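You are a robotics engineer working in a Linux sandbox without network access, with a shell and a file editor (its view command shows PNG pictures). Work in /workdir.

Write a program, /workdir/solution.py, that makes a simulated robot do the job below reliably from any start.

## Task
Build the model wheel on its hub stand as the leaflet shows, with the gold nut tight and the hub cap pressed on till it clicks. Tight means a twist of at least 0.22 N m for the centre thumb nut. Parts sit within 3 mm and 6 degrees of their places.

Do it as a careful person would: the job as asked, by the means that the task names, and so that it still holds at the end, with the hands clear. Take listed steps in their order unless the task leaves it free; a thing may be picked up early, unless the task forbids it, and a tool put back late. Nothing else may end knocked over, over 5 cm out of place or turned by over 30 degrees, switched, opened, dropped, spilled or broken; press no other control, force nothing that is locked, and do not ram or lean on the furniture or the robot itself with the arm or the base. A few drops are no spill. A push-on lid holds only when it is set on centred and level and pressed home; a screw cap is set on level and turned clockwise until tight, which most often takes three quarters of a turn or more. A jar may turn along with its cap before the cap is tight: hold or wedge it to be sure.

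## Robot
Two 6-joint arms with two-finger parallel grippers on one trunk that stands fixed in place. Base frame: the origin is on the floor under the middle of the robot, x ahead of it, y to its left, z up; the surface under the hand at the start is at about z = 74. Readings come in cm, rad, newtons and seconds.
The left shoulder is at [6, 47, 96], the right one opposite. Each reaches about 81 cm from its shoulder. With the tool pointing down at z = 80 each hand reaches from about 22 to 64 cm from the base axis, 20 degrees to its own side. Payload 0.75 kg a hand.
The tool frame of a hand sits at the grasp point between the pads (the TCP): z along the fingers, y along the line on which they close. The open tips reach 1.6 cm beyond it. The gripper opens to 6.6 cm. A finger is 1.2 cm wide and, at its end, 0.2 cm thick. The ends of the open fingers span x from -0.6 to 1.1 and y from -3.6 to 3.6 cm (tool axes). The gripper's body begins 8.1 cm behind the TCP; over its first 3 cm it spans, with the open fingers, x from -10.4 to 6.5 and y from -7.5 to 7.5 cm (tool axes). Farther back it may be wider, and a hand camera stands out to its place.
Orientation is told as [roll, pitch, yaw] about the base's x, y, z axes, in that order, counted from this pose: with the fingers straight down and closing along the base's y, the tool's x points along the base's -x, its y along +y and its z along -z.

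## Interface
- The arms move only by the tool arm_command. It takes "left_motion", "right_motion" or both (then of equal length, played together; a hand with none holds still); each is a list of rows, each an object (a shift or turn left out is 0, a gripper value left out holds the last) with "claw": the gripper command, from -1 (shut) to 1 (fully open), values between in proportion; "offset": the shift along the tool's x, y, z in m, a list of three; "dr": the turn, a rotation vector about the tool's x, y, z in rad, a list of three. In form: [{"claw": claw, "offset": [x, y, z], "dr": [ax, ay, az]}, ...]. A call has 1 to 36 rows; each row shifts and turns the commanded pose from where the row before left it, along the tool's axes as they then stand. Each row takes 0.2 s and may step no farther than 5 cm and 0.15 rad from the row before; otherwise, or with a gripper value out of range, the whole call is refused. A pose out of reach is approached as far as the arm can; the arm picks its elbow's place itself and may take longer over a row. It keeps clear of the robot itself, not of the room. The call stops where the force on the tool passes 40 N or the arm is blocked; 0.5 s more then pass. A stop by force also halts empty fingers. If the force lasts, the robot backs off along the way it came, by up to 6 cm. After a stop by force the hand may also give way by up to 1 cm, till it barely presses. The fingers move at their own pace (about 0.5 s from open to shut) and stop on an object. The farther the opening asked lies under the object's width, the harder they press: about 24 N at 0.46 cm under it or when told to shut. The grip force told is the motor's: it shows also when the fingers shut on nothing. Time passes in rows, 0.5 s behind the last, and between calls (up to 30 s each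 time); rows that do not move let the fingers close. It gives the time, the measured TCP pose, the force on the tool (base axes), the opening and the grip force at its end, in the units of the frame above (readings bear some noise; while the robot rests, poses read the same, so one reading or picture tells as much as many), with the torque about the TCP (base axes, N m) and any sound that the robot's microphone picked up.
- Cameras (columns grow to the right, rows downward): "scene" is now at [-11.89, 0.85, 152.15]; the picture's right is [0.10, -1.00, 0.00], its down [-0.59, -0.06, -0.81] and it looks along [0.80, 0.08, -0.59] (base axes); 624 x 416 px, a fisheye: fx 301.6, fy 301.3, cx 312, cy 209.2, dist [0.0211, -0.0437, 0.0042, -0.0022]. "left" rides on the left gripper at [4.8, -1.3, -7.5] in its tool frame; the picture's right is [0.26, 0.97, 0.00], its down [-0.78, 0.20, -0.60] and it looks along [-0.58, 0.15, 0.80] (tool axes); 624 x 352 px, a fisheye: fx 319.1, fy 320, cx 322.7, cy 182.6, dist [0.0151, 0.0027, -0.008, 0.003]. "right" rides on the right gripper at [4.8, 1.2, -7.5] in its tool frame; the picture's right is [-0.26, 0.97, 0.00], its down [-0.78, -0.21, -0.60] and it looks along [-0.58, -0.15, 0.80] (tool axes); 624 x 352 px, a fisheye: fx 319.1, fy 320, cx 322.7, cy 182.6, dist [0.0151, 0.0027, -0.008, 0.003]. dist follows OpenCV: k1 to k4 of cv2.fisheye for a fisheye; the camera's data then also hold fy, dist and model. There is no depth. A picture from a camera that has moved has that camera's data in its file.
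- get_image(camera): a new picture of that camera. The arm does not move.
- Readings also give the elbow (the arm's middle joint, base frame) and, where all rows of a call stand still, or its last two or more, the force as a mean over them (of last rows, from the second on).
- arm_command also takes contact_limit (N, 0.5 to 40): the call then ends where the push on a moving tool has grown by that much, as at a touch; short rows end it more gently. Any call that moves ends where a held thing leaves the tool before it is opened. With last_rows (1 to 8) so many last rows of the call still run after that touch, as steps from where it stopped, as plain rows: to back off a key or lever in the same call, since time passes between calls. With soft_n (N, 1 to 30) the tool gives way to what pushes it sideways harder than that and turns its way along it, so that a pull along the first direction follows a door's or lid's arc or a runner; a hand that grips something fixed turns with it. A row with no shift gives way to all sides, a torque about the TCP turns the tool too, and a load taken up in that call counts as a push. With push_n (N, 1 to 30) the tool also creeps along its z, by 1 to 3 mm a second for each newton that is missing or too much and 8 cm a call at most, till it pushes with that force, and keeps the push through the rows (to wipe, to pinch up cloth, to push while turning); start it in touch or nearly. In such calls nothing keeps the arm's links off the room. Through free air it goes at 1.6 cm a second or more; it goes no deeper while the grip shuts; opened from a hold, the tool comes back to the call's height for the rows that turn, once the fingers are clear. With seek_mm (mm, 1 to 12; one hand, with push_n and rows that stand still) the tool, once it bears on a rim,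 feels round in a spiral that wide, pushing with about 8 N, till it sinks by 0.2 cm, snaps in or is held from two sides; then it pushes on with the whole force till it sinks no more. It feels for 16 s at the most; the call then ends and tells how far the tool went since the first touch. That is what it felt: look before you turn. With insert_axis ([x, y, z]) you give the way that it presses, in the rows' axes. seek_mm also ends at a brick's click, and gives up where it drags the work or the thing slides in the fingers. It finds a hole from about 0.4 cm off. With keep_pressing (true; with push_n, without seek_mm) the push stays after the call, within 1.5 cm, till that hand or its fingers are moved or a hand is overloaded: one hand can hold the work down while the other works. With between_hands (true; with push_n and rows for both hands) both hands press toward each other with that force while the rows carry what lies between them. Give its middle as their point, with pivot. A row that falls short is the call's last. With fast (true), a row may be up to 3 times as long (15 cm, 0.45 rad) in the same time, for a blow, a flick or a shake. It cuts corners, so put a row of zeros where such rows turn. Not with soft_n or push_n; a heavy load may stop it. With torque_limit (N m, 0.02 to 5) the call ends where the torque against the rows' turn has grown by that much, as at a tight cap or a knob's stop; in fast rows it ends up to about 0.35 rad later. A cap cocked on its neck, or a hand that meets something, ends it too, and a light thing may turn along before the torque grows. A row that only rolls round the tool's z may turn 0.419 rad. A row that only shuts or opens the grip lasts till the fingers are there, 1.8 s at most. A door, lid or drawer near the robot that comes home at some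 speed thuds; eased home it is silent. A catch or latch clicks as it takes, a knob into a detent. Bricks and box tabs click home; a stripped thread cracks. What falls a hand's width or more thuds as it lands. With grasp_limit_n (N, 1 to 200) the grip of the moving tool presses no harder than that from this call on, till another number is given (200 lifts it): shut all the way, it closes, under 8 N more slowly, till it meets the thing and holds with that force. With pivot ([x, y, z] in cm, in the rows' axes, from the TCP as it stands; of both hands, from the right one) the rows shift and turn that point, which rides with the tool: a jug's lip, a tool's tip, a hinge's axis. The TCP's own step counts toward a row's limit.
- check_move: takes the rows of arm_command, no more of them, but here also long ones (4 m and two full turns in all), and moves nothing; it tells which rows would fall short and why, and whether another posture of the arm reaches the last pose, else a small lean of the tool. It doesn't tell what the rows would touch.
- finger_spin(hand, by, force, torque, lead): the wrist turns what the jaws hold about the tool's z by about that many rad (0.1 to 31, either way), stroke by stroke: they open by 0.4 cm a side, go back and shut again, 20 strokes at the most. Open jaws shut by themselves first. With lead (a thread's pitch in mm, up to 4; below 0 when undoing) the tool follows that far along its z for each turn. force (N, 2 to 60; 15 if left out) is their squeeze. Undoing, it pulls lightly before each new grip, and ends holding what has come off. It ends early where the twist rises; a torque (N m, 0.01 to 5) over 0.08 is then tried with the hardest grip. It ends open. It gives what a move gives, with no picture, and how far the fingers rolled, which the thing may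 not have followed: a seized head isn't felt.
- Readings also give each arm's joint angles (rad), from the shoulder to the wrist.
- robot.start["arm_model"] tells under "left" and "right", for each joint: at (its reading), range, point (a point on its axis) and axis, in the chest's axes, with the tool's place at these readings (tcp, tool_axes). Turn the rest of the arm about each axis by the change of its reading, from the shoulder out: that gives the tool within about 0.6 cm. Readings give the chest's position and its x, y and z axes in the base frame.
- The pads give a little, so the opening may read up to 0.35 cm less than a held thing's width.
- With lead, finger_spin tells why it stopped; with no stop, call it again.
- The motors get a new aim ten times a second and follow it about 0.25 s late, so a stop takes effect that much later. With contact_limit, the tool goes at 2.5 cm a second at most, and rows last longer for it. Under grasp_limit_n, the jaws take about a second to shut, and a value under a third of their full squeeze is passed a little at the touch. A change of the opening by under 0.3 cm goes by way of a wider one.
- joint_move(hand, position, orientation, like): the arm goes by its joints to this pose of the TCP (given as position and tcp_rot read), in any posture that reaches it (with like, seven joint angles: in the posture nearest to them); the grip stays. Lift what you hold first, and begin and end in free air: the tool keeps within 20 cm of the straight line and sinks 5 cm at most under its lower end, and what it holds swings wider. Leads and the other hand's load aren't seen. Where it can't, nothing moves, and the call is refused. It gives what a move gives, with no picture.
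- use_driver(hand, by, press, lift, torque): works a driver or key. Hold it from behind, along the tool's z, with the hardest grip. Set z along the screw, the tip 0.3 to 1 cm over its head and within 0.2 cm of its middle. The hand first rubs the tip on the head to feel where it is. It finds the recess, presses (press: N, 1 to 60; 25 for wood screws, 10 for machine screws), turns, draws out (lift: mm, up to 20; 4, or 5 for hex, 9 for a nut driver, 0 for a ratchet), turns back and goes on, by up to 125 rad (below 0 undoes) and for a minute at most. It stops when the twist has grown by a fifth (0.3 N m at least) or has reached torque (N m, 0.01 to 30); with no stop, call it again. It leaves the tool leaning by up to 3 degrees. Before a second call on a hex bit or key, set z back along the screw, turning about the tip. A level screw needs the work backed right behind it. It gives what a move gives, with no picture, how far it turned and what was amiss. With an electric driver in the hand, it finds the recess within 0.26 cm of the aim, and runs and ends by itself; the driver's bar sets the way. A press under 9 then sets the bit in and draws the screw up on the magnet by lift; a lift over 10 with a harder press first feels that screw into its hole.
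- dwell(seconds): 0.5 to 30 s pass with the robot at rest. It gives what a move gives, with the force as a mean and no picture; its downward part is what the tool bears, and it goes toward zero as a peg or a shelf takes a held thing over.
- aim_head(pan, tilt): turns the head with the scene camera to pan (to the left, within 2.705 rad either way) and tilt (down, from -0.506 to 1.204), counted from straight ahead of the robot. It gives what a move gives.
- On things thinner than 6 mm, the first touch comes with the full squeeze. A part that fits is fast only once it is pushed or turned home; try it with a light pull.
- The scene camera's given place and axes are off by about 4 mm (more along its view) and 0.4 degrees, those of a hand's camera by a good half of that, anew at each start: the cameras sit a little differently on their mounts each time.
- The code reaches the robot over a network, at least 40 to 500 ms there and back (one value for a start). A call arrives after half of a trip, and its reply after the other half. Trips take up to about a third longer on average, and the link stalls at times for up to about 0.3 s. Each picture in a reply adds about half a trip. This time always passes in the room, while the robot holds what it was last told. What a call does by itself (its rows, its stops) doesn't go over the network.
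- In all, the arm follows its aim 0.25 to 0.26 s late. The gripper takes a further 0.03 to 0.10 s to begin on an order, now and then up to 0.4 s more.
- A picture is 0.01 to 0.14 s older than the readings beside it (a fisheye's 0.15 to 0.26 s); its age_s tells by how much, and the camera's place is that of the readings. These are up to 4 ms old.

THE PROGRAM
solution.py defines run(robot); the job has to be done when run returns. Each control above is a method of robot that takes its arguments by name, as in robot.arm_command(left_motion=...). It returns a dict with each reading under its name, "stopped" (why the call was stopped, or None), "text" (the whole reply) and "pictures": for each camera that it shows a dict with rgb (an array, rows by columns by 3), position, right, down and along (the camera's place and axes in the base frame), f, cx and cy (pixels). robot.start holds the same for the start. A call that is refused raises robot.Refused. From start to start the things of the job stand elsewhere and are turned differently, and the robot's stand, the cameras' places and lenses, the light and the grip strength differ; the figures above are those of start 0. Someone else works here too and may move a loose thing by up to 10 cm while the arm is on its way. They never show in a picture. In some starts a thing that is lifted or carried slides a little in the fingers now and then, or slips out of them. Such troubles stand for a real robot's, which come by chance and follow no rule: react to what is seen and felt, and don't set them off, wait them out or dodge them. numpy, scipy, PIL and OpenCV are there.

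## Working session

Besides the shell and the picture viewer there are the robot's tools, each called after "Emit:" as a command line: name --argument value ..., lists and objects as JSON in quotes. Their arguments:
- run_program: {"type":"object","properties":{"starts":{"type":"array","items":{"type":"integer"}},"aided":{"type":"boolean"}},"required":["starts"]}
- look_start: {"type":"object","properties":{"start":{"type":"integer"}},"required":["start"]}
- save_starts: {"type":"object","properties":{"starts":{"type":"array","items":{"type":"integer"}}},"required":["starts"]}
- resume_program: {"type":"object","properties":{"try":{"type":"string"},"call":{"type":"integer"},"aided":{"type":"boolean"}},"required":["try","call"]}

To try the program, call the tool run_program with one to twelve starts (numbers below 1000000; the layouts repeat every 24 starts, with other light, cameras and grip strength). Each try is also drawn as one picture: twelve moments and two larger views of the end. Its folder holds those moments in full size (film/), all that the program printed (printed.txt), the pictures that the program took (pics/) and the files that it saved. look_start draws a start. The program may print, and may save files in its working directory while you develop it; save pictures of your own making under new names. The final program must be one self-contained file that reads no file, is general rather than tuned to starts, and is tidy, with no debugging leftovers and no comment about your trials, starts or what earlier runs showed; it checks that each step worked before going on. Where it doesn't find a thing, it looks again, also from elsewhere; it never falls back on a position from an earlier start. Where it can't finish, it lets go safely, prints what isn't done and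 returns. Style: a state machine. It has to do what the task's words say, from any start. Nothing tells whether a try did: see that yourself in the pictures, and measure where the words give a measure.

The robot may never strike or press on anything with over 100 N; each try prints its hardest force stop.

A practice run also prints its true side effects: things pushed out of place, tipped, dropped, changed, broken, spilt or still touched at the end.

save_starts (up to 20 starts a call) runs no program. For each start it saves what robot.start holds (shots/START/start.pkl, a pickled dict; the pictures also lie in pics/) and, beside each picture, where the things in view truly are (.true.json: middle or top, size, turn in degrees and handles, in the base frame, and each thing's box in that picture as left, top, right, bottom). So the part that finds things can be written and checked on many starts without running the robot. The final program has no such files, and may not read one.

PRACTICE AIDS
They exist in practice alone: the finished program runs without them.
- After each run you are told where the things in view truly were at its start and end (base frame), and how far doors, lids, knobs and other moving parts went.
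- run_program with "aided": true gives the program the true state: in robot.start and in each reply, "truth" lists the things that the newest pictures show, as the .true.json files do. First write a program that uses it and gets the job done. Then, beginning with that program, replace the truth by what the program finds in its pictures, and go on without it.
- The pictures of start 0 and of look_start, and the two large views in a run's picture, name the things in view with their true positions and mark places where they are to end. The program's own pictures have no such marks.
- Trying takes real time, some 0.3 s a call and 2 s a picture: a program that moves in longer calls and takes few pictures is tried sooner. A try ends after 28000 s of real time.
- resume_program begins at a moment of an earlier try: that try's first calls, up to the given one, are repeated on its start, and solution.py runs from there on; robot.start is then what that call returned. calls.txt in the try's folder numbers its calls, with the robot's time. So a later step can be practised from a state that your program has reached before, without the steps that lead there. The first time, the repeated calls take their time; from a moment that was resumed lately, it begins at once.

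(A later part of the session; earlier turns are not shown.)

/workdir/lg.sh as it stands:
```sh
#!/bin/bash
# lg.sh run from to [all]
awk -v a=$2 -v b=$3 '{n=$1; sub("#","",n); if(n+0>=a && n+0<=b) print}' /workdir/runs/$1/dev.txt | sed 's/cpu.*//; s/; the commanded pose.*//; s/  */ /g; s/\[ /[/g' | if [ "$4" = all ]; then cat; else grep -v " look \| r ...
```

View /workdir/v/a.png

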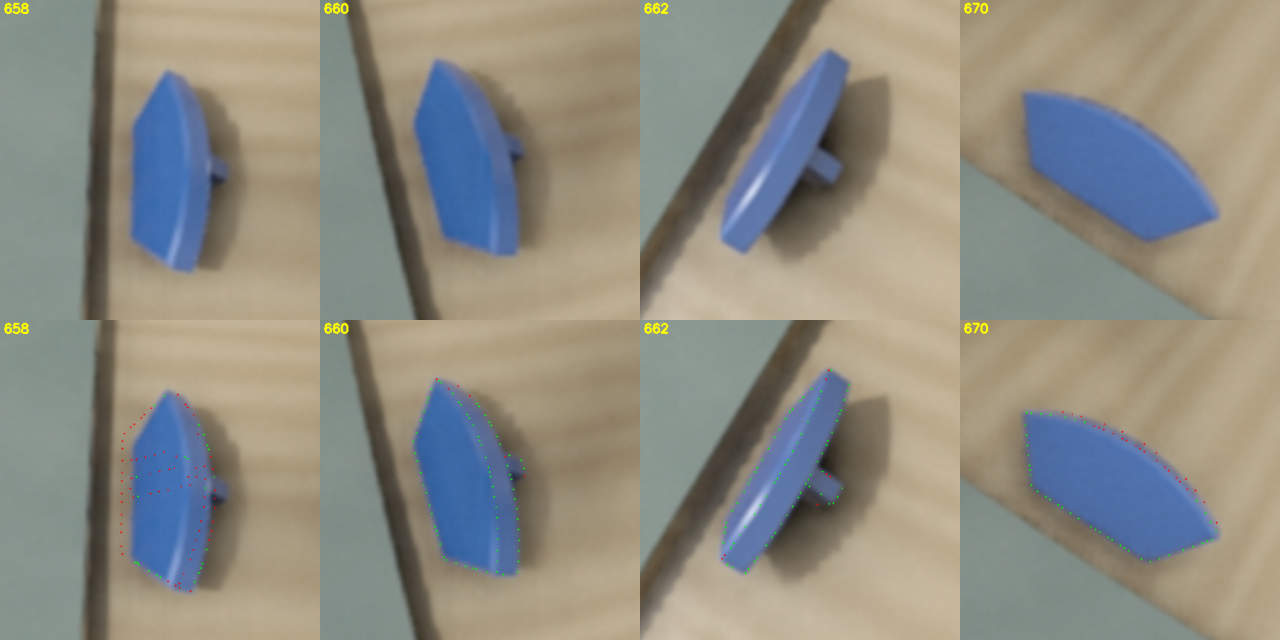

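```bash
cd /workdir && ./lg.sh 014_start48 308 334 all; echo; ./lg.sh 014_start48 518 545 all; echo; ./lg.sh 014_start51 208 232 all; echo; ./lg.sh 014_start57 188 216 all
```

```text
308 588 turn_nut nut 6 w 4.67 h 0.20 turn 7.77 
309 588 look nut [41.4 0.36 82.19] seen 0.65 shown 159 tilt 0/0 err [-0.1 -0.14 0.09] dyaw -0 off [0.03 -0. 0.22] 0 w 4.67 wheel 0.56/855
314 596 take_nut nut 6 w 3.29 h 0.22 turn 7.79 
318 608 turn_nut nut 6 w 4.69 h 0.15 turn 7.76 
319 608 look nut [41.41 0.33 82.13] seen 0.63 shown 161 tilt 0/0 err [-0.19 -0.17 0.13] dyaw -1 off [0.02 -0. 0.15] 0 w 4.69 wheel 0.54/858
324 616 !! take_nut: the grip on the nut is 1.1 cm wide
324 616 take_nut nut 6 w 1.13 h 0.15 turn 7.77 
326 619 recover nut 6 
326 619 prepare nut 6 
328 628 screw nut 6 right pitch 8 3.73..1.32 
329 628 look nut [41.45 0.27 82.13] seen 0.43 shown 153 tilt 0/0 err [-0.15 -0.13 0.13] dyaw 0 off [0.02 -0.01 0.16] 0 w 4.69 wheel 0.49/940
334 636 take_nut nut 6 w 3.29 h 0.16 turn 3.57 

519 951 look insert [33.58 -42.11 76.94] seen 0.10 shown 139 tilt 41/14 err [-1.32 0.79 1.24] dyaw -165
519 951 rec insert 0.90 tilt 13
519 951 inspect insert 12 insert [34.41 -43.01 75.62] seen 0.81 shown 138 tilt 14/14 err [-0.49 -0.11 -0.08] dyaw -1 
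519 951 prepare insert 12 right cost 2.2 final 1 open 2.4 skew 0.00 tilt 23 pitch 15 
521 959 look insert [34.39 -43.03 75.73] seen 0.77 shown 159 tilt 14/14 err [-0.51 -0.13 0.03] dyaw -1
525 966 pick insert 12 w 0.48 
527 971 look insert [41.16 5.05 82.13] seen 0.66 shown 108 tilt 2/2 err [-0.04 -0.15 0.03] dyaw -1 off [-0.55 0.25 1.71] 3 w 0.48 wheel 0.64/436
527 971 !! carry: the insert sits badly in the fingers
527 971 carry insert 12 
528 973 recover insert 12 
530 977 look insert [31.87 -11.96 77.85] seen 0.96 shown 111 tilt 1/1 err [-0.33 -0.16 0.05] dyaw -1
530 977 carry insert 12 
535 984 set_down insert 12 
537 986 look insert [31.53 -11.91 76.25] seen 0.85 shown 139 tilt 1/0 err [-0.27 -0.21 0.05] dyaw -1
537 986 rec insert 0.96 flat
537 986 inspect insert 12 insert [31.53 -11.93 76.21] seen 0.84 shown 140 tilt 0/0 err [-0.27 -0.23 0.01] dyaw -1 
537 986 prepare insert 12 left cost 0.4 final 1 open 2.4 skew 0.00 tilt 23 pitch 23 
540 995 look insert [31.54 -11.91 76.23] seen 0.71 shown 201 tilt 0/0 err [-0.26 -0.21 0.03] dyaw -1
544 1002 pick insert 12 w 0.48 

208 371 pick nut 6 w 3.30 
210 374 look nut [46.18 -9.68 85.36] seen 0.68 shown 128 tilt 1/1 err [-0.22 -0.18 0.06] dyaw -0 off [-0.05 -0.18 3.44] 1 w 3.30 wheel 0.65/627
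210 374 carry nut 6 
212 376 look nut [46.56 -9.71 84.98] seen 0.69 shown 127 tilt 0/1 err [-0.24 -0.11 0.08] dyaw -0 off [-0.02 0.22 3.05] 0 w 3.30 wheel 0.66/622
 #215 the left tool went since the first touch: [-0.24, 0.37, -1.32]
 #215 stopped in row 3 (left hand): it sank and bears again, or is held from two sides
216 386 look nut [46.22 -9.62 83.05] seen 0.52 shown 126 tilt 1/0 err [-0.28 -0.22 0.05] dyaw -1 off [-0.02 -0.08 1.12] 1 w 3.29 wheel 0.59/681
216 386 fit nut 6 
219 390 release nut 6 
221 400 screw nut 6 right pitch 0 10.65..6.15 
222 400 look nut [46.19 -9.55 83.02] seen 0.08 shown 163 tilt 1/0 err [-0.31 -0.15 0.02] dyaw -0 off [-0.09 -0.12 1.09] 1 w 4.70 wheel 0.45/993
222 400 !! take_nut: the nut doesn't go down its thread
222 400 take_nut nut 6 w 4.70 h 1.09 turn 10.48 
223 403 recover nut 6 
225 405 look nut [46.17 -9.55 83.03] seen 0.11 shown 113 tilt 1/0 err [-0.33 -0.15 0.03] dyaw -0 off [-0.09 -0.13 1.1 ] 1 w 6.59 wheel 0.57/1190
225 405 rec nut 0.04 tilt 79
227 409 look nut [46.25 -9.64 82.99] seen 0.69 shown 118 tilt 1/0 err [-0.25 -0.24 -0.01] dyaw -0 off [-0.01 -0.06 1.06] 1 w 6.59 wheel 0.70/1226
227 409 rec nut 0.46 tilt 1
229 413 look nut [46.24 -9.65 82.99] seen 0.70 shown 114 tilt 0/0 err [-0.26 -0.25 -0.01] dyaw -0 off [0. -0.05 1.06] 1 w 6.59 wheel 0.60/1216
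229 413 rec nut 0.84 flat
229 413 inspect nut 6 nut [46.04 -9.56 83.49] seen 0.54 shown 119 tilt 0/0 err [-0.46 -0.16 0.49] dyaw -1 
229 413 prepare nut 6 
230 419 screw nut 6 right pitch 0 10.28..5.88 
231 419 look nut [46.21 -9.57 82.91] seen 0.64 shown 155 tilt 2/0 err [-0.29 -0.17 -0.09] dyaw 0 off [-0.07 -0.1 0.98] 2 w 4.70 wheel 0.61/1005

192 322 pick spacer 13 w 3.46 
194 325 look spacer [46.43 -4.88 85.43] seen 0.75 shown 153 tilt 0/1 err [0.03 -0.28 0.03] off [-0.08 -0.25 4.58] 0 w 3.46 wheel 0.67/584
194 325 carry spacer 13 
196 327 look spacer [46.85 -4.88 84.89] seen 0.72 shown 156 tilt 0/0 err [0.05 -0.28 0.09] off [-0.1 0.17 4.04] 1 w 3.46 wheel 0.65/567
203 336 look spacer [46.64 -5. 80.85] seen 0.55 shown 118 tilt 0/0 err [0.04 -0.3 0.05] off [0.02 -0.02 0.01] 0 w 3.46 wheel 0.54/623
203 336 fit spacer 13 
206 340 !! release: the right arm stopped: stopped in row 3 (right hand): the held thing left the tool
 #206 stopped in row 3 (right hand): the held thing left the tool
206 340 release spacer 13 
207 342 recover spacer 13 
207 342 prepare spacer 13 
207 342 accept spacer 13 spacer [46.62 -5.02 80.87] seen 0.55 shown 118 tilt 0/0 err [0.02 -0.32 0.07] | stand [46.67 -4.98 79.42] seen 0.48 shown 43 tilt 0/0 err [0.07 -
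207 342 prepare nut 6 right cost 0.1 final 1 open 5.2 skew 0.00 tilt 15 pitch 8 
209 348 look nut [31.3 -5.51 75.28] seen 0.84 shown 161 tilt 21/21 err [-0. -0.31 0.08] dyaw 2
214 356 pick nut 6 w 3.29 
216 360 look nut [46.62 -5.08 85.01] seen 0.57 shown 145 tilt 0/0 err [0.02 -0.38 0.11] dyaw -0 off [0.1 -0.04 3.07] 0 w 3.29 wheel 0.69/709
216 360 carry nut 6 
```

```bash
cd /workdir && ./lg.sh 014_start52 515 556 all; echo; ./lg.sh 014_start58 388 480 all | cut -c1-150
```

```text
516 923 pick insert 10 w 0.48 
518 928 look insert [46.8 -0.12 82.07] seen 0.71 shown 156 tilt 1/1 err [0.4 -0.52 0.07] dyaw -0 off [-0.25 0.07 1.64] 1 w 0.48 wheel 0.55/565
518 928 carry insert 10 
521 932 look insert [47. -0.13 82.41] seen 0.70 shown 157 tilt 0/1 err [0.4 -0.53 0.11] dyaw -0 off [-0.12 -0.09 1.99] 0 w 0.48 wheel 0.53/535
528 942 look insert [47.06 0.02 80.56] seen 0.83 shown 96 tilt 0/1 err [0.46 -0.58 0.06] dyaw -1 off [0.05 -0.02 0.14] 0 w 0.48 wheel 0.59/630
528 942 fit insert 10 
531 946 release insert 10 
533 948 look insert [46.97 -0.18 80.97] seen 0.70 shown 146 tilt 3/0 err [0.27 -0.78 0.57] dyaw 2 off [-0.09 -0.05 0.55] 4 w 6.57 wheel 0.76/1304
535 952 look insert [47.02 -0.02 80.42] seen 0.18 shown 135 tilt 0/0 err [0.32 -0.62 0.02] dyaw -0 off [-0. -0. 0.] 0 w 6.57 wheel 0.59/1371
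537 959 look insert [46.92 0.1 80.8 ] seen 0.73 shown 123 tilt 2/0 err [0.22 -0.5 0.4 ] dyaw 1 off [0.05 0.18 0.38] 3 w 6.57 wheel 0.73/1397
537 959 !! verify: the insert isn't home
537 959 verify insert 10 
537 959 recover insert 10 
537 959 prepare insert 10 right cost 0.4 final 1 open 2.4 skew 0.00 tilt 25 pitch 23 
539 964 look insert [47.09 0.08 80.5 ] seen 0.85 shown 161 tilt 2/0 err [0.39 -0.52 0.1 ] dyaw 1 off [0.15 0.02 0.07] 2 w 6.57 wheel 0.66/857
543 970 pick insert 10 w 0.48 
543 970 fit insert 10 
546 974 release insert 10 
548 976 look insert [47.05 0.08 80.48] seen 0.63 shown 136 tilt 0/0 err [0.35 -0.52 0.08] dyaw 1 off [0.09 0.04 0.05] 2 w 6.57 wheel 0.75/1312
548 976 verify insert 10 
548 976 accept insert 10 insert [47.05 0.08 80.48] seen 0.63 shown 136 tilt 0/0 err [0.35 -0.52 0.08] dyaw 1 | stand [46.75 -5.09 79.44] seen 0.75 shown 22 tilt 0/0 err [
548 976 prepare cap 12 right cost 0.6 final 1 open 4.3 skew 0.00 tilt 37 pitch 38 
550 981 look cap [63.46 -8.4 75.99] seen 0.73 shown 90 tilt 0/0 err [0.36 -0.7 -0.01]
554 987 pick cap 12 w 2.37 
556 990 look cap [46.94 -5.34 85.76] seen 0.66 shown 73 tilt 2/0 err [0.34 -0.54 -0.04] off [0.27 0.2 2.27] 2 w 2.37 wheel 0.63/968
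556 990 carry cap 12 

389 788 look insert [43.87 -8.49 81.37] seen 0.58 shown 123 tilt 6/6 err [0.37 -0.09 0.17] dyaw -0 off [0.3 0.01 0.92] 7 w 0.52 wheel 0.49/351
389 788 fit insert 8 
392 792 look insert [43.66 -8.78 82.12] seen 0.51 shown 119 tilt 2/9 err [0.46 -0.08 0.02] dyaw 1 off [0.09 -0.03 1.66] 3 w 0.48 wheel 0.56/358
 #397 the right tool went since the first touch: [0.04, 0.09, -0.26]
399 818 look insert [43.29 -8.73 80.66] seen 0.43 shown 86 tilt 16/13 err [0.09 -0.33 -0.24] dyaw 3 off [-0.42 0.3 0.24] 16 w 0.63 wheel 0.53/346
399 818 fit insert 8 
402 824 release insert 8 
404 826 look insert [43.62 -8.83 80.46] seen 0.11 shown 112 tilt 0/15 err [0.42 -0.43 -0.34] dyaw -0 off [-0. -0. 0.] 0 w 6.60 wheel 0.60/1201
406 829 look insert [43.44 -8.79 81. ] seen 0.75 shown 103 tilt 14/15 err [0.24 -0.39 0.2 ] dyaw -1 off [0.04 -0.07 0.57] 15 w 6.60 wheel 0.65/1093
408 834 look insert [43.5 -8.85 80.67] seen 0.82 shown 118 tilt 5/15 err [0.3 -0.45 -0.13] dyaw -4 off [-0.09 -0.04 0.21] 6 w 6.60 wheel 0.57/1017
408 834 !! verify: the insert isn't home
408 834 verify insert 8 
408 834 recover insert 8 
408 834 prepare insert 8 right cost 0.2 final 1 open 2.4 skew 0.00 tilt 5 pitch 0 
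410 839 look insert [43.45 -8.73 80.85] seen 0.74 shown 160 tilt 9/15 err [0.25 -0.33 0.05] dyaw -1 off [0.01 -0. 0.4 ] 10 w 6.60 wheel 0.57/1213
415 848 pick insert 8 w 0.49 
418 852 look insert [43.7 -8.86 82.6 ] seen 0.76 shown 133 tilt 7/8 err [0.2 -0.36 0.1 ] dyaw -0 off [0.15 -0.12 2.14] 7 w 0.48 wheel 0.51/357
424 861 look insert [43.65 -8.53 81.33] seen 0.64 shown 133 tilt 2/3 err [0.25 -0.33 0.03] dyaw 2 off [0.23 0.13 0.87] 2 w 0.51 wheel 0.51/374
424 861 fit insert 8 
427 866 look insert [43.48 -8.62 82.55] seen 0.78 shown 135 tilt 1/1 err [0.28 -0.32 0.05] dyaw 1 off [0.02 0.24 2.09] 1 w 0.48 wheel 0.52/378
433 875 look insert [43.69 -8.45 81.31] seen 0.62 shown 131 tilt 1/4 err [0.19 -0.35 0.01] dyaw 1 off [0.29 0.13 0.85] 2 w 0.51 wheel 0.51/385
433 875 fit insert 8 
436 879 look insert [43.59 -8.62 82.23] seen 0.77 shown 136 tilt 1/1 err [0.29 -0.32 0.03] dyaw -0 off [0.06 0.13 1.77] 1 w 0.48 wheel 0.54/378
 #442 the right tool went since the first touch: [0.22, 0.23, -0.01]
444 906 look insert [44.18 -8.09 81.32] seen 0.77 shown 134 tilt 0/2 err [0.28 -0.29 -0.08] dyaw 1 off [0.92 0.04 0.87] 1 w 0.50 wheel 0.43/435
444 906 fit insert 8 
447 910 look insert [43.43 -8.99 82.05] seen 0.66 shown 122 tilt 3/1 err [0.23 -0.39 -0.05] dyaw 0 off [-0.21 0.11 1.58] 3 w 0.48 wheel 0.49/310
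 #451 the right tool went since the first touch: [-0.02, 0.0, -0.65]
 #451 stopped in row 3 (right hand): it sank and bears again, or is held from two sides
452 920 look insert [43.35 -8.55 80.49] seen 0.87 shown 100 tilt 1/2 err [0.25 -0.35 -0.01] dyaw 1 off [-0.04 0.41 0.03] 2 w 0.49 wheel 0.50/334
452 920 fit insert 8 
455 925 release insert 8 
457 927 look insert [43.32 -8.61 80.46] seen 0.79 shown 93 tilt 0/0 err [0.22 -0.41 0.06] dyaw -1 off [-0.05 0.34 0. ] 3 w 6.60 wheel 0.67/1155
459 930 look insert [43.3 -8.53 80.49] seen 0.54 shown 115 tilt 0/0 err [0.2 -0.33 0.09] dyaw 1 off [0. 0.36 0.03] 0 w 6.60 wheel 0.67/1238
461 935 look insert [43.32 -8.57 80.46] seen 0.88 shown 126 tilt 0/0 err [0.22 -0.37 0.06] dyaw -0 off [-0.03 0.31 0. ] 2 w 6.60 wheel 0.67/1110
461 935 !! verify: the insert isn't home
461 935 verify insert 8 
461 935 recover insert 8 
461 935 prepare insert 8 right cost 0.2 final 1 open 2.4 skew 0.00 tilt 0 pitch 0 
463 940 look insert [43.33 -8.57 80.46] seen 0.79 shown 165 tilt 0/0 err [0.23 -0.37 0.06] dyaw -0 off [-0.01 0.3 -0. ] 2 w 6.60 wheel 0.58/1235
468 948 pick insert 8 w 0.48 
468 948 fit insert 8 
471 953 release insert 8 
473 955 look insert [43.34 -8.68 80.47] seen 0.89 shown 85 tilt 0/0 err [0.24 -0.38 0.07] dyaw -0 off [-0.06 0.04 0.01] 1 w 6.56 wheel 0.76/1160
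473 955 verify insert 8 
473 955 accept insert 8 insert [43.34 -8.68 80.47] seen 0.89 shown 85 tilt 0/0 err [0.24 -0.38 0.07] dyaw -0 | stand [46.76 -4.82 79.42] seen 0.61 sho
473 955 prepare insert 11 right cost 0.3 final 1 open 2.4 skew 0.00 tilt 0 pitch 0 
475 958 look insert [30.2 -15.12 75.01] seen 0.89 shown 205 tilt 0/0 err [0.2 -0.32 0.01] dyaw -1
480 966 pick insert 11 w 0.48 
```

```bash
cd /workdir && cat z4.py; python z4.py 014_start58 300 480 | cut -c1-150; cat src/c_world.py
```

```text
from dv import *
run=sys.argv[1]; L=load(run); N=pickle.load(open(f'runs/{run}/notes.pkl','rb')); a,b=int(sys.argv[2]),int(sys.argv[3])
for i,c,P,white,_,tool,op,B in N:
    if not a<=i<=b: continue
    tr={KIND.get(t['name']):t for t in L[i][2].get('truth') or [] if 'centre' in t}; s='%d %s'%(i,c[0])
    for k in('stand','rim'):
        if k in B and k in tr:
            T=B[k][1]; s+=' | %s true %s yaw %.1f tilt %.1f dyaw %.1f err %s seen %.2f/%d'%(k,np.array(tr[k]['centre']),tr[k]['yaw'],tr[k]['tilt'],np.degrees(wrap(np.arctan2(T[1,0],T[0,0])-np.radians(tr[k]['yaw']),SHAPES[k].period)),apply(T,SHAPES[k].middle)-tr[k]['centre'],B[k][2],B[k][3])
    print(s)
307 r | stand true [47.  -4.4 79.4] yaw -91.0 tilt 0.0 dyaw -0.1 err [ 0.37 -0.43  0.03] seen 0.49/26 | rim true [47.1 -4.4 78.8] yaw -163.0 tilt 0.0 
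314 r | stand true [47.  -4.4 79.4] yaw -91.0 tilt 0.0 dyaw -0.1 err [ 0.38 -0.4   0.03] seen 0.46/28 | rim true [47.1 -4.4 78.8] yaw -163.0 tilt 0.0 
323 r | stand true [47.1 -4.4 79.4] yaw -91.0 tilt 0.0 dyaw -0.2 err [ 0.29 -0.34  0.03] seen 0.42/29 | rim true [47.2 -4.4 78.8] yaw -163.0 tilt 0.0 
342 r | stand true [47.1 -4.4 79.4] yaw -91.0 tilt 0.0 dyaw -1.0 err [ 0.31 -0.32  0.03] seen 0.57/26 | rim true [47.2 -4.3 78.8] yaw -164.0 tilt 0.0 
344 r | stand true [47.1 -4.4 79.4] yaw -91.0 tilt 0.0 dyaw -1.5 err [ 0.34 -0.32  0.03] seen 0.73/21 | rim true [47.2 -4.3 78.8] yaw -164.0 tilt 0.0 
346 r | stand true [47.1 -4.4 79.4] yaw -91.0 tilt 0.0 dyaw -1.4 err [ 0.32 -0.3   0.03] seen 0.00/0 | rim true [47.2 -4.3 78.8] yaw -164.0 tilt 0.0 d
353 r | stand true [47.1 -4.4 79.4] yaw -91.0 tilt 0.0 dyaw -1.4 err [ 0.32 -0.29  0.03] seen 0.00/0 | rim true [47.2 -4.3 78.8] yaw -164.0 tilt 0.0 d
355 r | stand true [47.1 -4.4 79.4] yaw -91.0 tilt 0.0 dyaw -1.4 err [ 0.32 -0.29  0.03] seen 0.00/0 | rim true [47.2 -4.3 78.8] yaw -164.0 tilt 0.0 d
359 r | stand true [47.2 -4.4 79.4] yaw -91.0 tilt 0.0 dyaw -1.3 err [ 0.25 -0.28  0.03] seen 0.00/0 | rim true [47.2 -4.3 78.8] yaw -164.0 tilt 0.0 d
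362 r | stand true [47.2 -4.4 79.4] yaw -91.0 tilt 0.0 dyaw -1.5 err [ 0.25 -0.29  0.03] seen 0.00/0 | rim true [47.2 -4.3 78.8] yaw -164.0 tilt 0.0 d
368 r | stand true [47.2 -4.4 79.4] yaw -91.0 tilt 0.0 dyaw -1.6 err [ 0.27 -0.28  0.03] seen 0.00/0 | rim true [47.2 -4.3 78.8] yaw -164.0 tilt 0.0 d
371 r | stand true [47.2 -4.3 79.4] yaw -91.0 tilt 0.0 dyaw -1.8 err [ 0.26 -0.39  0.03] seen 0.00/0 | rim true [47.2 -4.3 78.8] yaw -164.0 tilt 0.0 d
379 r | stand true [47.1 -4.3 79.4] yaw -91.0 tilt 0.0 dyaw -1.9 err [ 0.33 -0.35  0.03] seen 0.00/0 | rim true [47.2 -4.3 78.8] yaw -165.0 tilt 0.0 d
382 r | stand true [46.4 -4.5 79.4] yaw -96.0 tilt 0.0 dyaw 4.3 err [ 0.34 -0.29  0.03] seen 0.00/0 | rim true [46.5 -4.5 78.8] yaw -170.0 tilt 0.0 dy
389 r | stand true [46.4 -4.5 79.4] yaw -96.0 tilt 0.0 dyaw 4.6 err [ 0.34 -0.29  0.02] seen 0.00/0 | rim true [46.5 -4.5 78.8] yaw -169.0 tilt 0.0 dy
392 r | stand true [46.4 -4.5 79.4] yaw -96.0 tilt 0.0 dyaw 4.7 err [ 0.33 -0.29  0.02] seen 0.00/0 | rim true [46.5 -4.5 78.8] yaw -169.0 tilt 0.0 dy
399 r | stand true [46.5 -4.5 79.4] yaw -96.0 tilt 0.0 dyaw 4.6 err [ 0.25 -0.28  0.02] seen 0.00/0 | rim true [46.5 -4.5 78.8] yaw -169.0 tilt 0.0 dy
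404 r | stand true [46.5 -4.5 79.4] yaw -96.0 tilt 0.0 dyaw 4.5 err [ 0.25 -0.31  0.02] seen 0.58/18 | rim true [46.5 -4.5 78.8] yaw -169.0 tilt 0.0 d
406 r | stand true [46.5 -4.5 79.4] yaw -96.0 tilt 0.0 dyaw 4.5 err [ 0.24 -0.31  0.02] seen 0.47/19 | rim true [46.5 -4.5 78.8] yaw -169.0 tilt 0.0 d
408 r | stand true [46.5 -4.5 79.4] yaw -96.0 tilt 0.0 dyaw 4.3 err [ 0.23 -0.32  0.02] seen 0.57/17 | rim true [46.5 -4.5 78.8] yaw -169.0 tilt 0.0 d
410 r | stand true [46.5 -4.5 79.4] yaw -96.0 tilt 0.0 dyaw 4.2 err [ 0.23 -0.32  0.02] seen 0.48/27 | rim true [46.5 -4.5 78.8] yaw -169.0 tilt 0.0 d
418 r | stand true [46.5 -4.5 79.4] yaw -96.0 tilt 0.0 dyaw 4.2 err [ 0.24 -0.32  0.02] seen 0.00/0 | rim true [46.5 -4.5 78.8] yaw -169.0 tilt 0.0 dy
424 r | stand true [46.5 -4.5 79.4] yaw -96.0 tilt 0.0 dyaw 4.2 err [ 0.27 -0.28  0.02] seen 0.00/0 | rim true [46.5 -4.5 78.8] yaw -169.0 tilt 0.0 dy
427 r | stand true [46.5 -4.5 79.4] yaw -96.0 tilt 0.0 dyaw 4.3 err [ 0.27 -0.27  0.02] seen 0.00/0 | rim true [46.5 -4.5 78.8] yaw -169.0 tilt 0.0 dy
433 r | stand true [46.5 -4.5 79.4] yaw -96.0 tilt 0.0 dyaw 4.2 err [ 0.29 -0.25  0.02] seen 0.00/0 | rim true [46.5 -4.5 78.8] yaw -169.0 tilt 0.0 dy
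436 r | stand true [46.5 -4.5 79.4] yaw -96.0 tilt 0.0 dyaw 4.2 err [ 0.29 -0.25  0.02] seen 0.00/0 | rim true [46.5 -4.4 78.8] yaw -169.0 tilt 0.0 dy
444 r | stand true [46.5 -4.5 79.4] yaw -96.0 tilt 0.0 dyaw 4.3 err [ 0.29 -0.32  0.02] seen 0.00/0 | rim true [46.5 -4.4 78.8] yaw -169.0 tilt 0.0 dy
447 r | stand true [46.5 -4.5 79.4] yaw -96.0 tilt 0.0 dyaw 4.3 err [ 0.3  -0.34  0.02] seen 0.00/0 | rim true [46.5 -4.4 78.8] yaw -169.0 tilt 0.0 dy
452 r | stand true [46.5 -4.5 79.4] yaw -96.0 tilt 0.0 dyaw 4.4 err [ 0.31 -0.27  0.02] seen 0.00/0 | rim true [46.5 -4.4 78.8] yaw -168.0 tilt 0.0 dy
457 r | stand true [46.5 -4.5 79.4] yaw -96.0 tilt 0.0 dyaw 4.1 err [ 0.27 -0.29  0.02] seen 0.54/16 | rim true [46.5 -4.4 78.8] yaw -168.0 tilt 0.0 d
459 r | stand true [46.5 -4.5 79.4] yaw -96.0 tilt 0.0 dyaw 3.7 err [ 0.27 -0.29  0.02] seen 0.82/19 | rim true [46.5 -4.4 78.8] yaw -168.0 tilt 0.0 d
461 r | stand true [46.5 -4.5 79.4] yaw -96.0 tilt 0.0 dyaw 3.6 err [ 0.27 -0.29  0.02] seen 0.63/22 | rim true [46.5 -4.4 78.8] yaw -168.0 tilt 0.0 d
463 r | stand true [46.5 -4.5 79.4] yaw -96.0 tilt 0.0 dyaw 3.5 err [ 0.27 -0.29  0.02] seen 0.46/25 | rim true [46.5 -4.4 78.8] yaw -168.0 tilt 0.0 d
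473 r | stand true [46.5 -4.5 79.4] yaw -95.0 tilt 0.0 dyaw 0.5 err [ 0.26 -0.32  0.02] seen 0.61/16 | rim true [46.5 -4.4 78.8] yaw -168.0 tilt 0.0 d
475 r | stand true [46.5 -4.5 79.4] yaw -95.0 tilt 0.0 dyaw 0.5 err [ 0.25 -0.32  0.02] seen 0.42/54 | rim true [46.5 -4.4 78.8] yaw -168.0 tilt 0.0 d
# ---------------------------------------------------------------------------------------- world model

ARM_ERRORS = dict(joints=[0.01, 0.008, 0.01, 0.035, 0.025, 0.03], sag=[1e-4, 0.006, 0.01, 0.02, 0.02, 1e-4],
                  base=sigmas(0.004, 0.2), play=sigmas(0.003, 0.05), mount=sigmas(0.003, [0.22, 0.2, 0.25]))

# A thing may have shifted by sigma along the axes of frame, or have swung by one of the pivots about its y axis.
# That is tried if at least the fewest of its marks are shown and their agreement is under content.
Doubt = namedtuple("Doubt", "name sigma frame pivots content fewest", defaults=(np.eye(4), (), 0.8, 0))


class Body:
    """A thing whose pose is kept relative to its parent: the room (None), a hand or another thing."""

    def __init__(self, kind, local, parent, block):
        self.kind, self.shape, self.local, self.parent, self.block = kind, SHAPES[kind], local, parent, block
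        self.sure = False
        self.shown = 0  # how many of its marks the last view should have shown
        self.seen = 0.0  # from 0 to 1, how well that view bore them out


class World:
    """A Kalman filter over the things' poses and the errors of the arms and cameras."""

    def __init__(self, start):
        self.blocks, self.errors, self.covariance = {}, np.zeros(0), np.zeros((0, 0))
        self.bodies, self.joints, self.openings, self.mounts, self.pictured = {}, {}, {}, {}, {}
        self.whites = dict.fromkeys(HANDS + ("scene",))
        self.leaflet, self.latched = None, False
        self.mishaps = {hand: [] for hand in HANDS}
        self.new_block("scene", sigmas(0.008, [0.35, 0.35, 0.5]))
        self.read(start)
        for hand in HANDS:
            for name, sigma in ARM_ERRORS.items():
                self.new_block((hand, name), sigma)
            camera = View(hand, start["pictures"][hand], None).told
            self.mounts[hand] = inverse(forward(hand, self.joints[hand])) @ camera

    def copy(self):
        other = copy.copy(self)
        other.blocks, other.errors, other.covariance = dict(self.blocks), self.errors.copy(), self.covariance.copy()
        other.bodies = {name: copy.copy(body) for name, body in self.bodies.items()}
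        return other

    def new_block(self, key, sigma):
        if key not in self.blocks:
            self.blocks[key] = slice(len(self.errors), len(self.errors) + 6)
            self.errors, self.covariance = np.pad(self.errors, (0, 6)), np.pad(self.covariance, (0, 6))
        block = self.blocks[key]
        self.covariance[block] = self.covariance[:, block] = self.errors[block] = 0
        self.covariance[block, block] = np.diag(np.square(sigma))
        return block

    def read(self, reply):
        for hand in HANDS:
            turn = Rotation.from_euler("xyz", reply[hand + "_tcp_rot"]).as_matrix()
            self.joints[hand] = joints_for(hand, pose(turn, reply[hand + "_position"]) @ FINGERS_DOWN)
            self.openings[hand] = reply[hand + "_width"]
        heard = str(reply.get("heard"))
        self.latched = "pop" not in heard and (self.latched or "snap" in heard or "click" in heard)

    def put(self, name, kind, T, sigma, parent=None):
        """Starts afresh on a thing that has the pose T in the room and rides with parent."""
        body = self.bodies[name] = Body(kind, inverse(self.pose(parent)) @ T, parent, self.new_block(name, np.zeros(6)))
        self.loosen(name, sigma, shift(*body.shape.middle))
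        return body

    def loosen(self, name, sigma, frame=np.eye(4)):
        """Adds doubt along the axes of a frame that is given relative to the thing."""
        block, spread = self.blocks[name], adjoint(frame) * sigma
        if name in self.bodies and not self.bodies[name].shape.period:
            spread[2] = 0
        self.covariance[block, block] += spread @ spread.T

    def held(self, hand):
        return next((name for name, body in self.bodies.items() if body.parent == hand), None)

    def family(self, name):
        """A thing and all that rides on it."""
        riders = [other for other, body in self.bodies.items() if body.parent == name]
        return [name] + [member for rider in riders for member in self.family(rider)]

    def tool_frame(self, hand, q=None):
        """The tool's true pose at these readings, and its twist for each error of the filter."""
        q = self.joints[hand] if q is None else q
        error = {name: self.errors[self.blocks[hand, name]] for name in ARM_ERRORS}
        frames = chain(hand, q)
        axes = np.array([T[:3, k] for T, k in zip(frames, (2, 1, 1, 2, 1, 2))])
        origins = np.array([T[:3, 3] for T in frames])
        weights = ((2, 0.9, origins[2]), (4, 0.5, origins[4]), (6, 0.8, (origins[4] + origins[6]) / 2))
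        load = sum(mass * np.cross(at - origins[:6], axes)[:, 2] * (np.arange(6) < carried) for carried, mass, at in weights) / 50
        shoulder = shift(*SHOULDER[hand])
        T = (shoulder @ twisted(error["base"]) @ inverse(shoulder)
             @ forward(hand, q + error["joints"] + error["sag"] * load) @ twisted(error["play"]))
        screws = np.c_[axes, np.cross(origins[:6], axes)].T
        J = np.zeros((6, len(self.errors)))
        for name, columns in dict(joints=screws, sag=screws * load, base=adjoint(shoulder), play=adjoint(T)).items():
            J[:, self.blocks[hand, name]] = columns
        return T, J

    def tool(self, hand, q=None):
        return self.tool_frame(hand, q)[0]

    def postures(self, hand, tools):
        """About the joint readings at which the tool truly has each of these poses."""
        shoulder = shift(*SHOULDER[hand])
        base = shoulder @ twisted(self.errors[self.blocks[hand, "base"]]) @ inverse(shoulder)
        return joints_for(hand, inverse(base) @ tools) - self.errors[self.blocks[hand, "joints"]]

    def readings_for(self, hand, T):
        """The joint readings at which the tool truly has the pose T."""
        aim = q = self.postures(hand, T)
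        for _ in range(3):
            q = q + wrap(aim - self.postures(hand, self.tool(hand, q)))
        return q

    def frame(self, name):
        if name is None:
            return np.eye(4), np.zeros((6, len(self.errors)))
        if name in HANDS:
            return self.tool_frame(name)
        body = self.bodies[name]
        T, J = self.frame(body.parent)
        T = T @ body.local
        J[:, body.block] += adjoint(T)
        return T, J

    def pose(self, name):
        return self.frame(name)[0]

    def middle(self, name):
        return apply(self.pose(name), self.bodies[name].shape.middle)

    def mount(self, hand):
        return self.mounts[hand] @ twisted(self.errors[self.blocks[hand, "mount"]])

    def camera_frame(self, view):
        if view.camera in HANDS:
            T, J = self.tool_frame(view.camera, view.joints)
            T, block = T @ self.mount(view.camera), self.blocks[view.camera, "mount"]
        else:
            block = self.blocks["scene"]
            T, J = view.told @ twisted(self.errors[block]), self.frame(None)[1]
        J[:, block] += adjoint(T)
        return T, J

    def attach(self, name, parent):
        """Lets a thing ride with another parent from now on."""
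        body = self.bodies[name]
        (T, J), (parent_T, parent_J) = self.frame(name), self.frame(parent)
        change = np.eye(len(self.errors))
        change[body.block] = adjoint(inverse(T)) @ (J - parent_J)
        self.covariance = change @ self.covariance @ change.T
        body.local, body.parent = inverse(parent_T) @ T, parent

    def correct(self, A, H, b, noise):
        """Takes in normal equations H, b on the quantities A x, which bear noise of their own."""
        spread = self.covariance @ A.T
        gain = spread @ np.linalg.inv(np.eye(len(A)) + H @ (A @ spread + np.diag(noise)))
        self.errors = self.errors + gain @ b
        self.covariance = self.covariance - gain @ H @ spread.T
        self.covariance = (self.covariance + self.covariance.T) / 2
        for body in self.bodies.values():
            body.local = body.local @ twisted(self.errors[body.block])
            self.errors[body.block] = 0

    def view(self, camera, picture):
        """Wraps a new picture. A hand's play is drawn anew as far as the hand has moved since its last one."""
        view = View(camera, picture, self.whites[camera])
        if camera in HANDS:
            told = view.told @ inverse(self.mounts[camera])
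            view.joints = self.joints[camera] = joints_for(camera, told)
            moved = twist_of(inverse(self.pictured.get(camera, told)) @ told)
            kept, block = 0.85 * np.exp(-norm(moved[:3]) / 0.5 - norm(moved[3:]) / 10), self.blocks[camera, "play"]
            self.errors[block] *= kept
            self.covariance[block] *= kept
            self.covariance[:, block] *= kept
            self.loosen((camera, "play"), np.sqrt(1 - kept ** 2) * ARM_ERRORS["play"])
            self.pictured[camera] = told
        view.pose = self.camera_frame(view)[0]
        if camera in HANDS:
            view.cover_fingers(self.tool(camera), self.openings[camera])
        if "mat" in self.bodies:
            self.balance(view)
        return view

    def balance(self, view):
        """Takes the mat's colour in this view as the standard for hues."""
        grid = np.stack(np.meshgrid(*[np.arange(2 - half, half - 1, 1.0) for half in MAT_HALF], [1.2]), -1).reshape(-1, 3)
        points = apply(self.pose("mat"), grid)
        points = points[view.shows(view.pixels(points))]
        for shape, T in self.solids(without=["mat"]):
            points = points[~shape.hides(apply(inverse(T), view.eye), apply(inverse(T), points))]
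        if len(points) > 60:
            colours = view.colours(view.pixels(points))
            greenness = colours[:, 1] / (colours[:, 0] + colours[:, 2] + 1)
            self.whites[view.camera] = np.median(colours[greenness >= np.percentile(greenness, 20)], 0)
        view.white = self.whites["scene"] if self.whites[view.camera] is None else self.whites[view.camera]

    def solids(self, without=()):
        return [(body.shape, self.pose(name)) for name, body in self.bodies.items() if name not in without]

    def track(self, view, doubted=None):
        """Corrects the model by a view, and notes for each thing how much of it is shown and how well it is seen."""
        for body in self.bodies.values():
            body.seen, body.shown = 0.0, 0
        names = sorted(self.bodies, key=lambda name: (-self.bodies[name].shape.radius, name))
        bodies, frames = [self.bodies[name] for name in names], [self.frame(name) for name in names]
        shapes, hand = [body.shape for body in bodies], view.camera
        apart = [names.index(name) for name in self.family(doubted)] if doubted else []
        anchors = [k for k, body in enumerate(bodies) if body.sure and body.parent not in HANDS and k not in apart]
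        groups = [anchors, apart] + [[k] for k in range(len(names)) if k not in anchors + apart]
        if hand in HANDS and self.openings[hand] > 4 and not self.held(hand):
            groups.insert(0, [len(names)])
            shapes.append(finger_ends(self.openings[hand]))
            frames.append(self.tool_frame(hand))
        view.pose, camera_J = self.camera_frame(view)
        A = np.concatenate([adjoint(inverse(T)) @ (J - camera_J) for T, J in frames])
        noise = np.concatenate([sigmas(0.02 / shape.radius, 0.012) ** 2 for shape in shapes])
        fit = Fit([T for T, _ in frames], A @ self.covariance @ A.T + np.diag(noise))

        def marks_of(k):
            if k == len(names):
                return Marks(view, shapes[k], fit.posed(k), masked=False)
            others = [(shapes[i], fit.posed(i)) for i, name in enumerate(names) if i != k and name != "mat"]
            return Marks(view, shapes[k], fit.posed(k), others, 5 if names[k] == "mat" else 3)

        found = []
        for group in groups:
            marks = {k: m for k in group for m in [marks_of(k)] if len(m) >= FEWEST_MARKS}
            if marks:
                fit.capture(marks)
                found += marks
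        marks = {k: marks_of(k) for k in found}
        for k, agreement in fit.finish(marks).items():
            if k < len(names):
                bodies[k].seen, bodies[k].shown = agreement, len(marks[k])
        self.correct(A, fit.H, fit.b, noise)
        view.pose = self.camera_frame(view)[0]

    def agreement(self, name):
        """How well the last view bore out a thing with all that rides on it, and by how many marks."""
        bodies = [self.bodies[member] for member in self.family(name)]
        count = sum(body.shown for body in bodies)
        return sum(body.seen * body.shown for body in bodies) / max(count, 1), count

    def track_doubting(self, view, doubts):
        """Tracks as usual, unless the view fits clearly better with a thing shifted as one of the doubts allows."""
        before = self.copy()
        self.track(view, doubts[-1].name if doubts and doubts[-1].name != "stand" else None)
        for doubt in doubts:
            start = before
            for share, pivot in [(0.35, 0.0), (1.0, 0.0)] + [(0.5, pivot) for pivot in doubt.pivots]:
                agreement, count = self.agreement(doubt.name)
                if agreement < (0.5 if pivot else doubt.content) and count >= doubt.fewest:
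                    prior = start.copy()
                    body = prior.bodies[doubt.name]
                    body.local = body.local @ doubt.frame @ ry(pivot) @ inverse(doubt.frame)
                    prior.loosen(doubt.name, share * doubt.sigma, doubt.frame)
                    rival = prior.copy()
                    rival.track(view, doubt.name)
                    if rival.agreement(doubt.name)[0] > agreement + 0.1:
                        before, self.errors, self.covariance, self.bodies = prior, rival.errors, rival.covariance, rival.bodies
        view.pose = self.camera_frame(view)[0]

    def over_mat(self, points):
        """How far points lie inside the mat's outline."""
        return np.min(MAT_HALF - abs(apply(inverse(self.pose("mat")), points)[..., :2]), -1)

    def from_wall(self, points):
        return apply(inverse(self.pose("mat")), points)[..., 1] - WALL_Y if "mat" in self.bodies else np.inf
```

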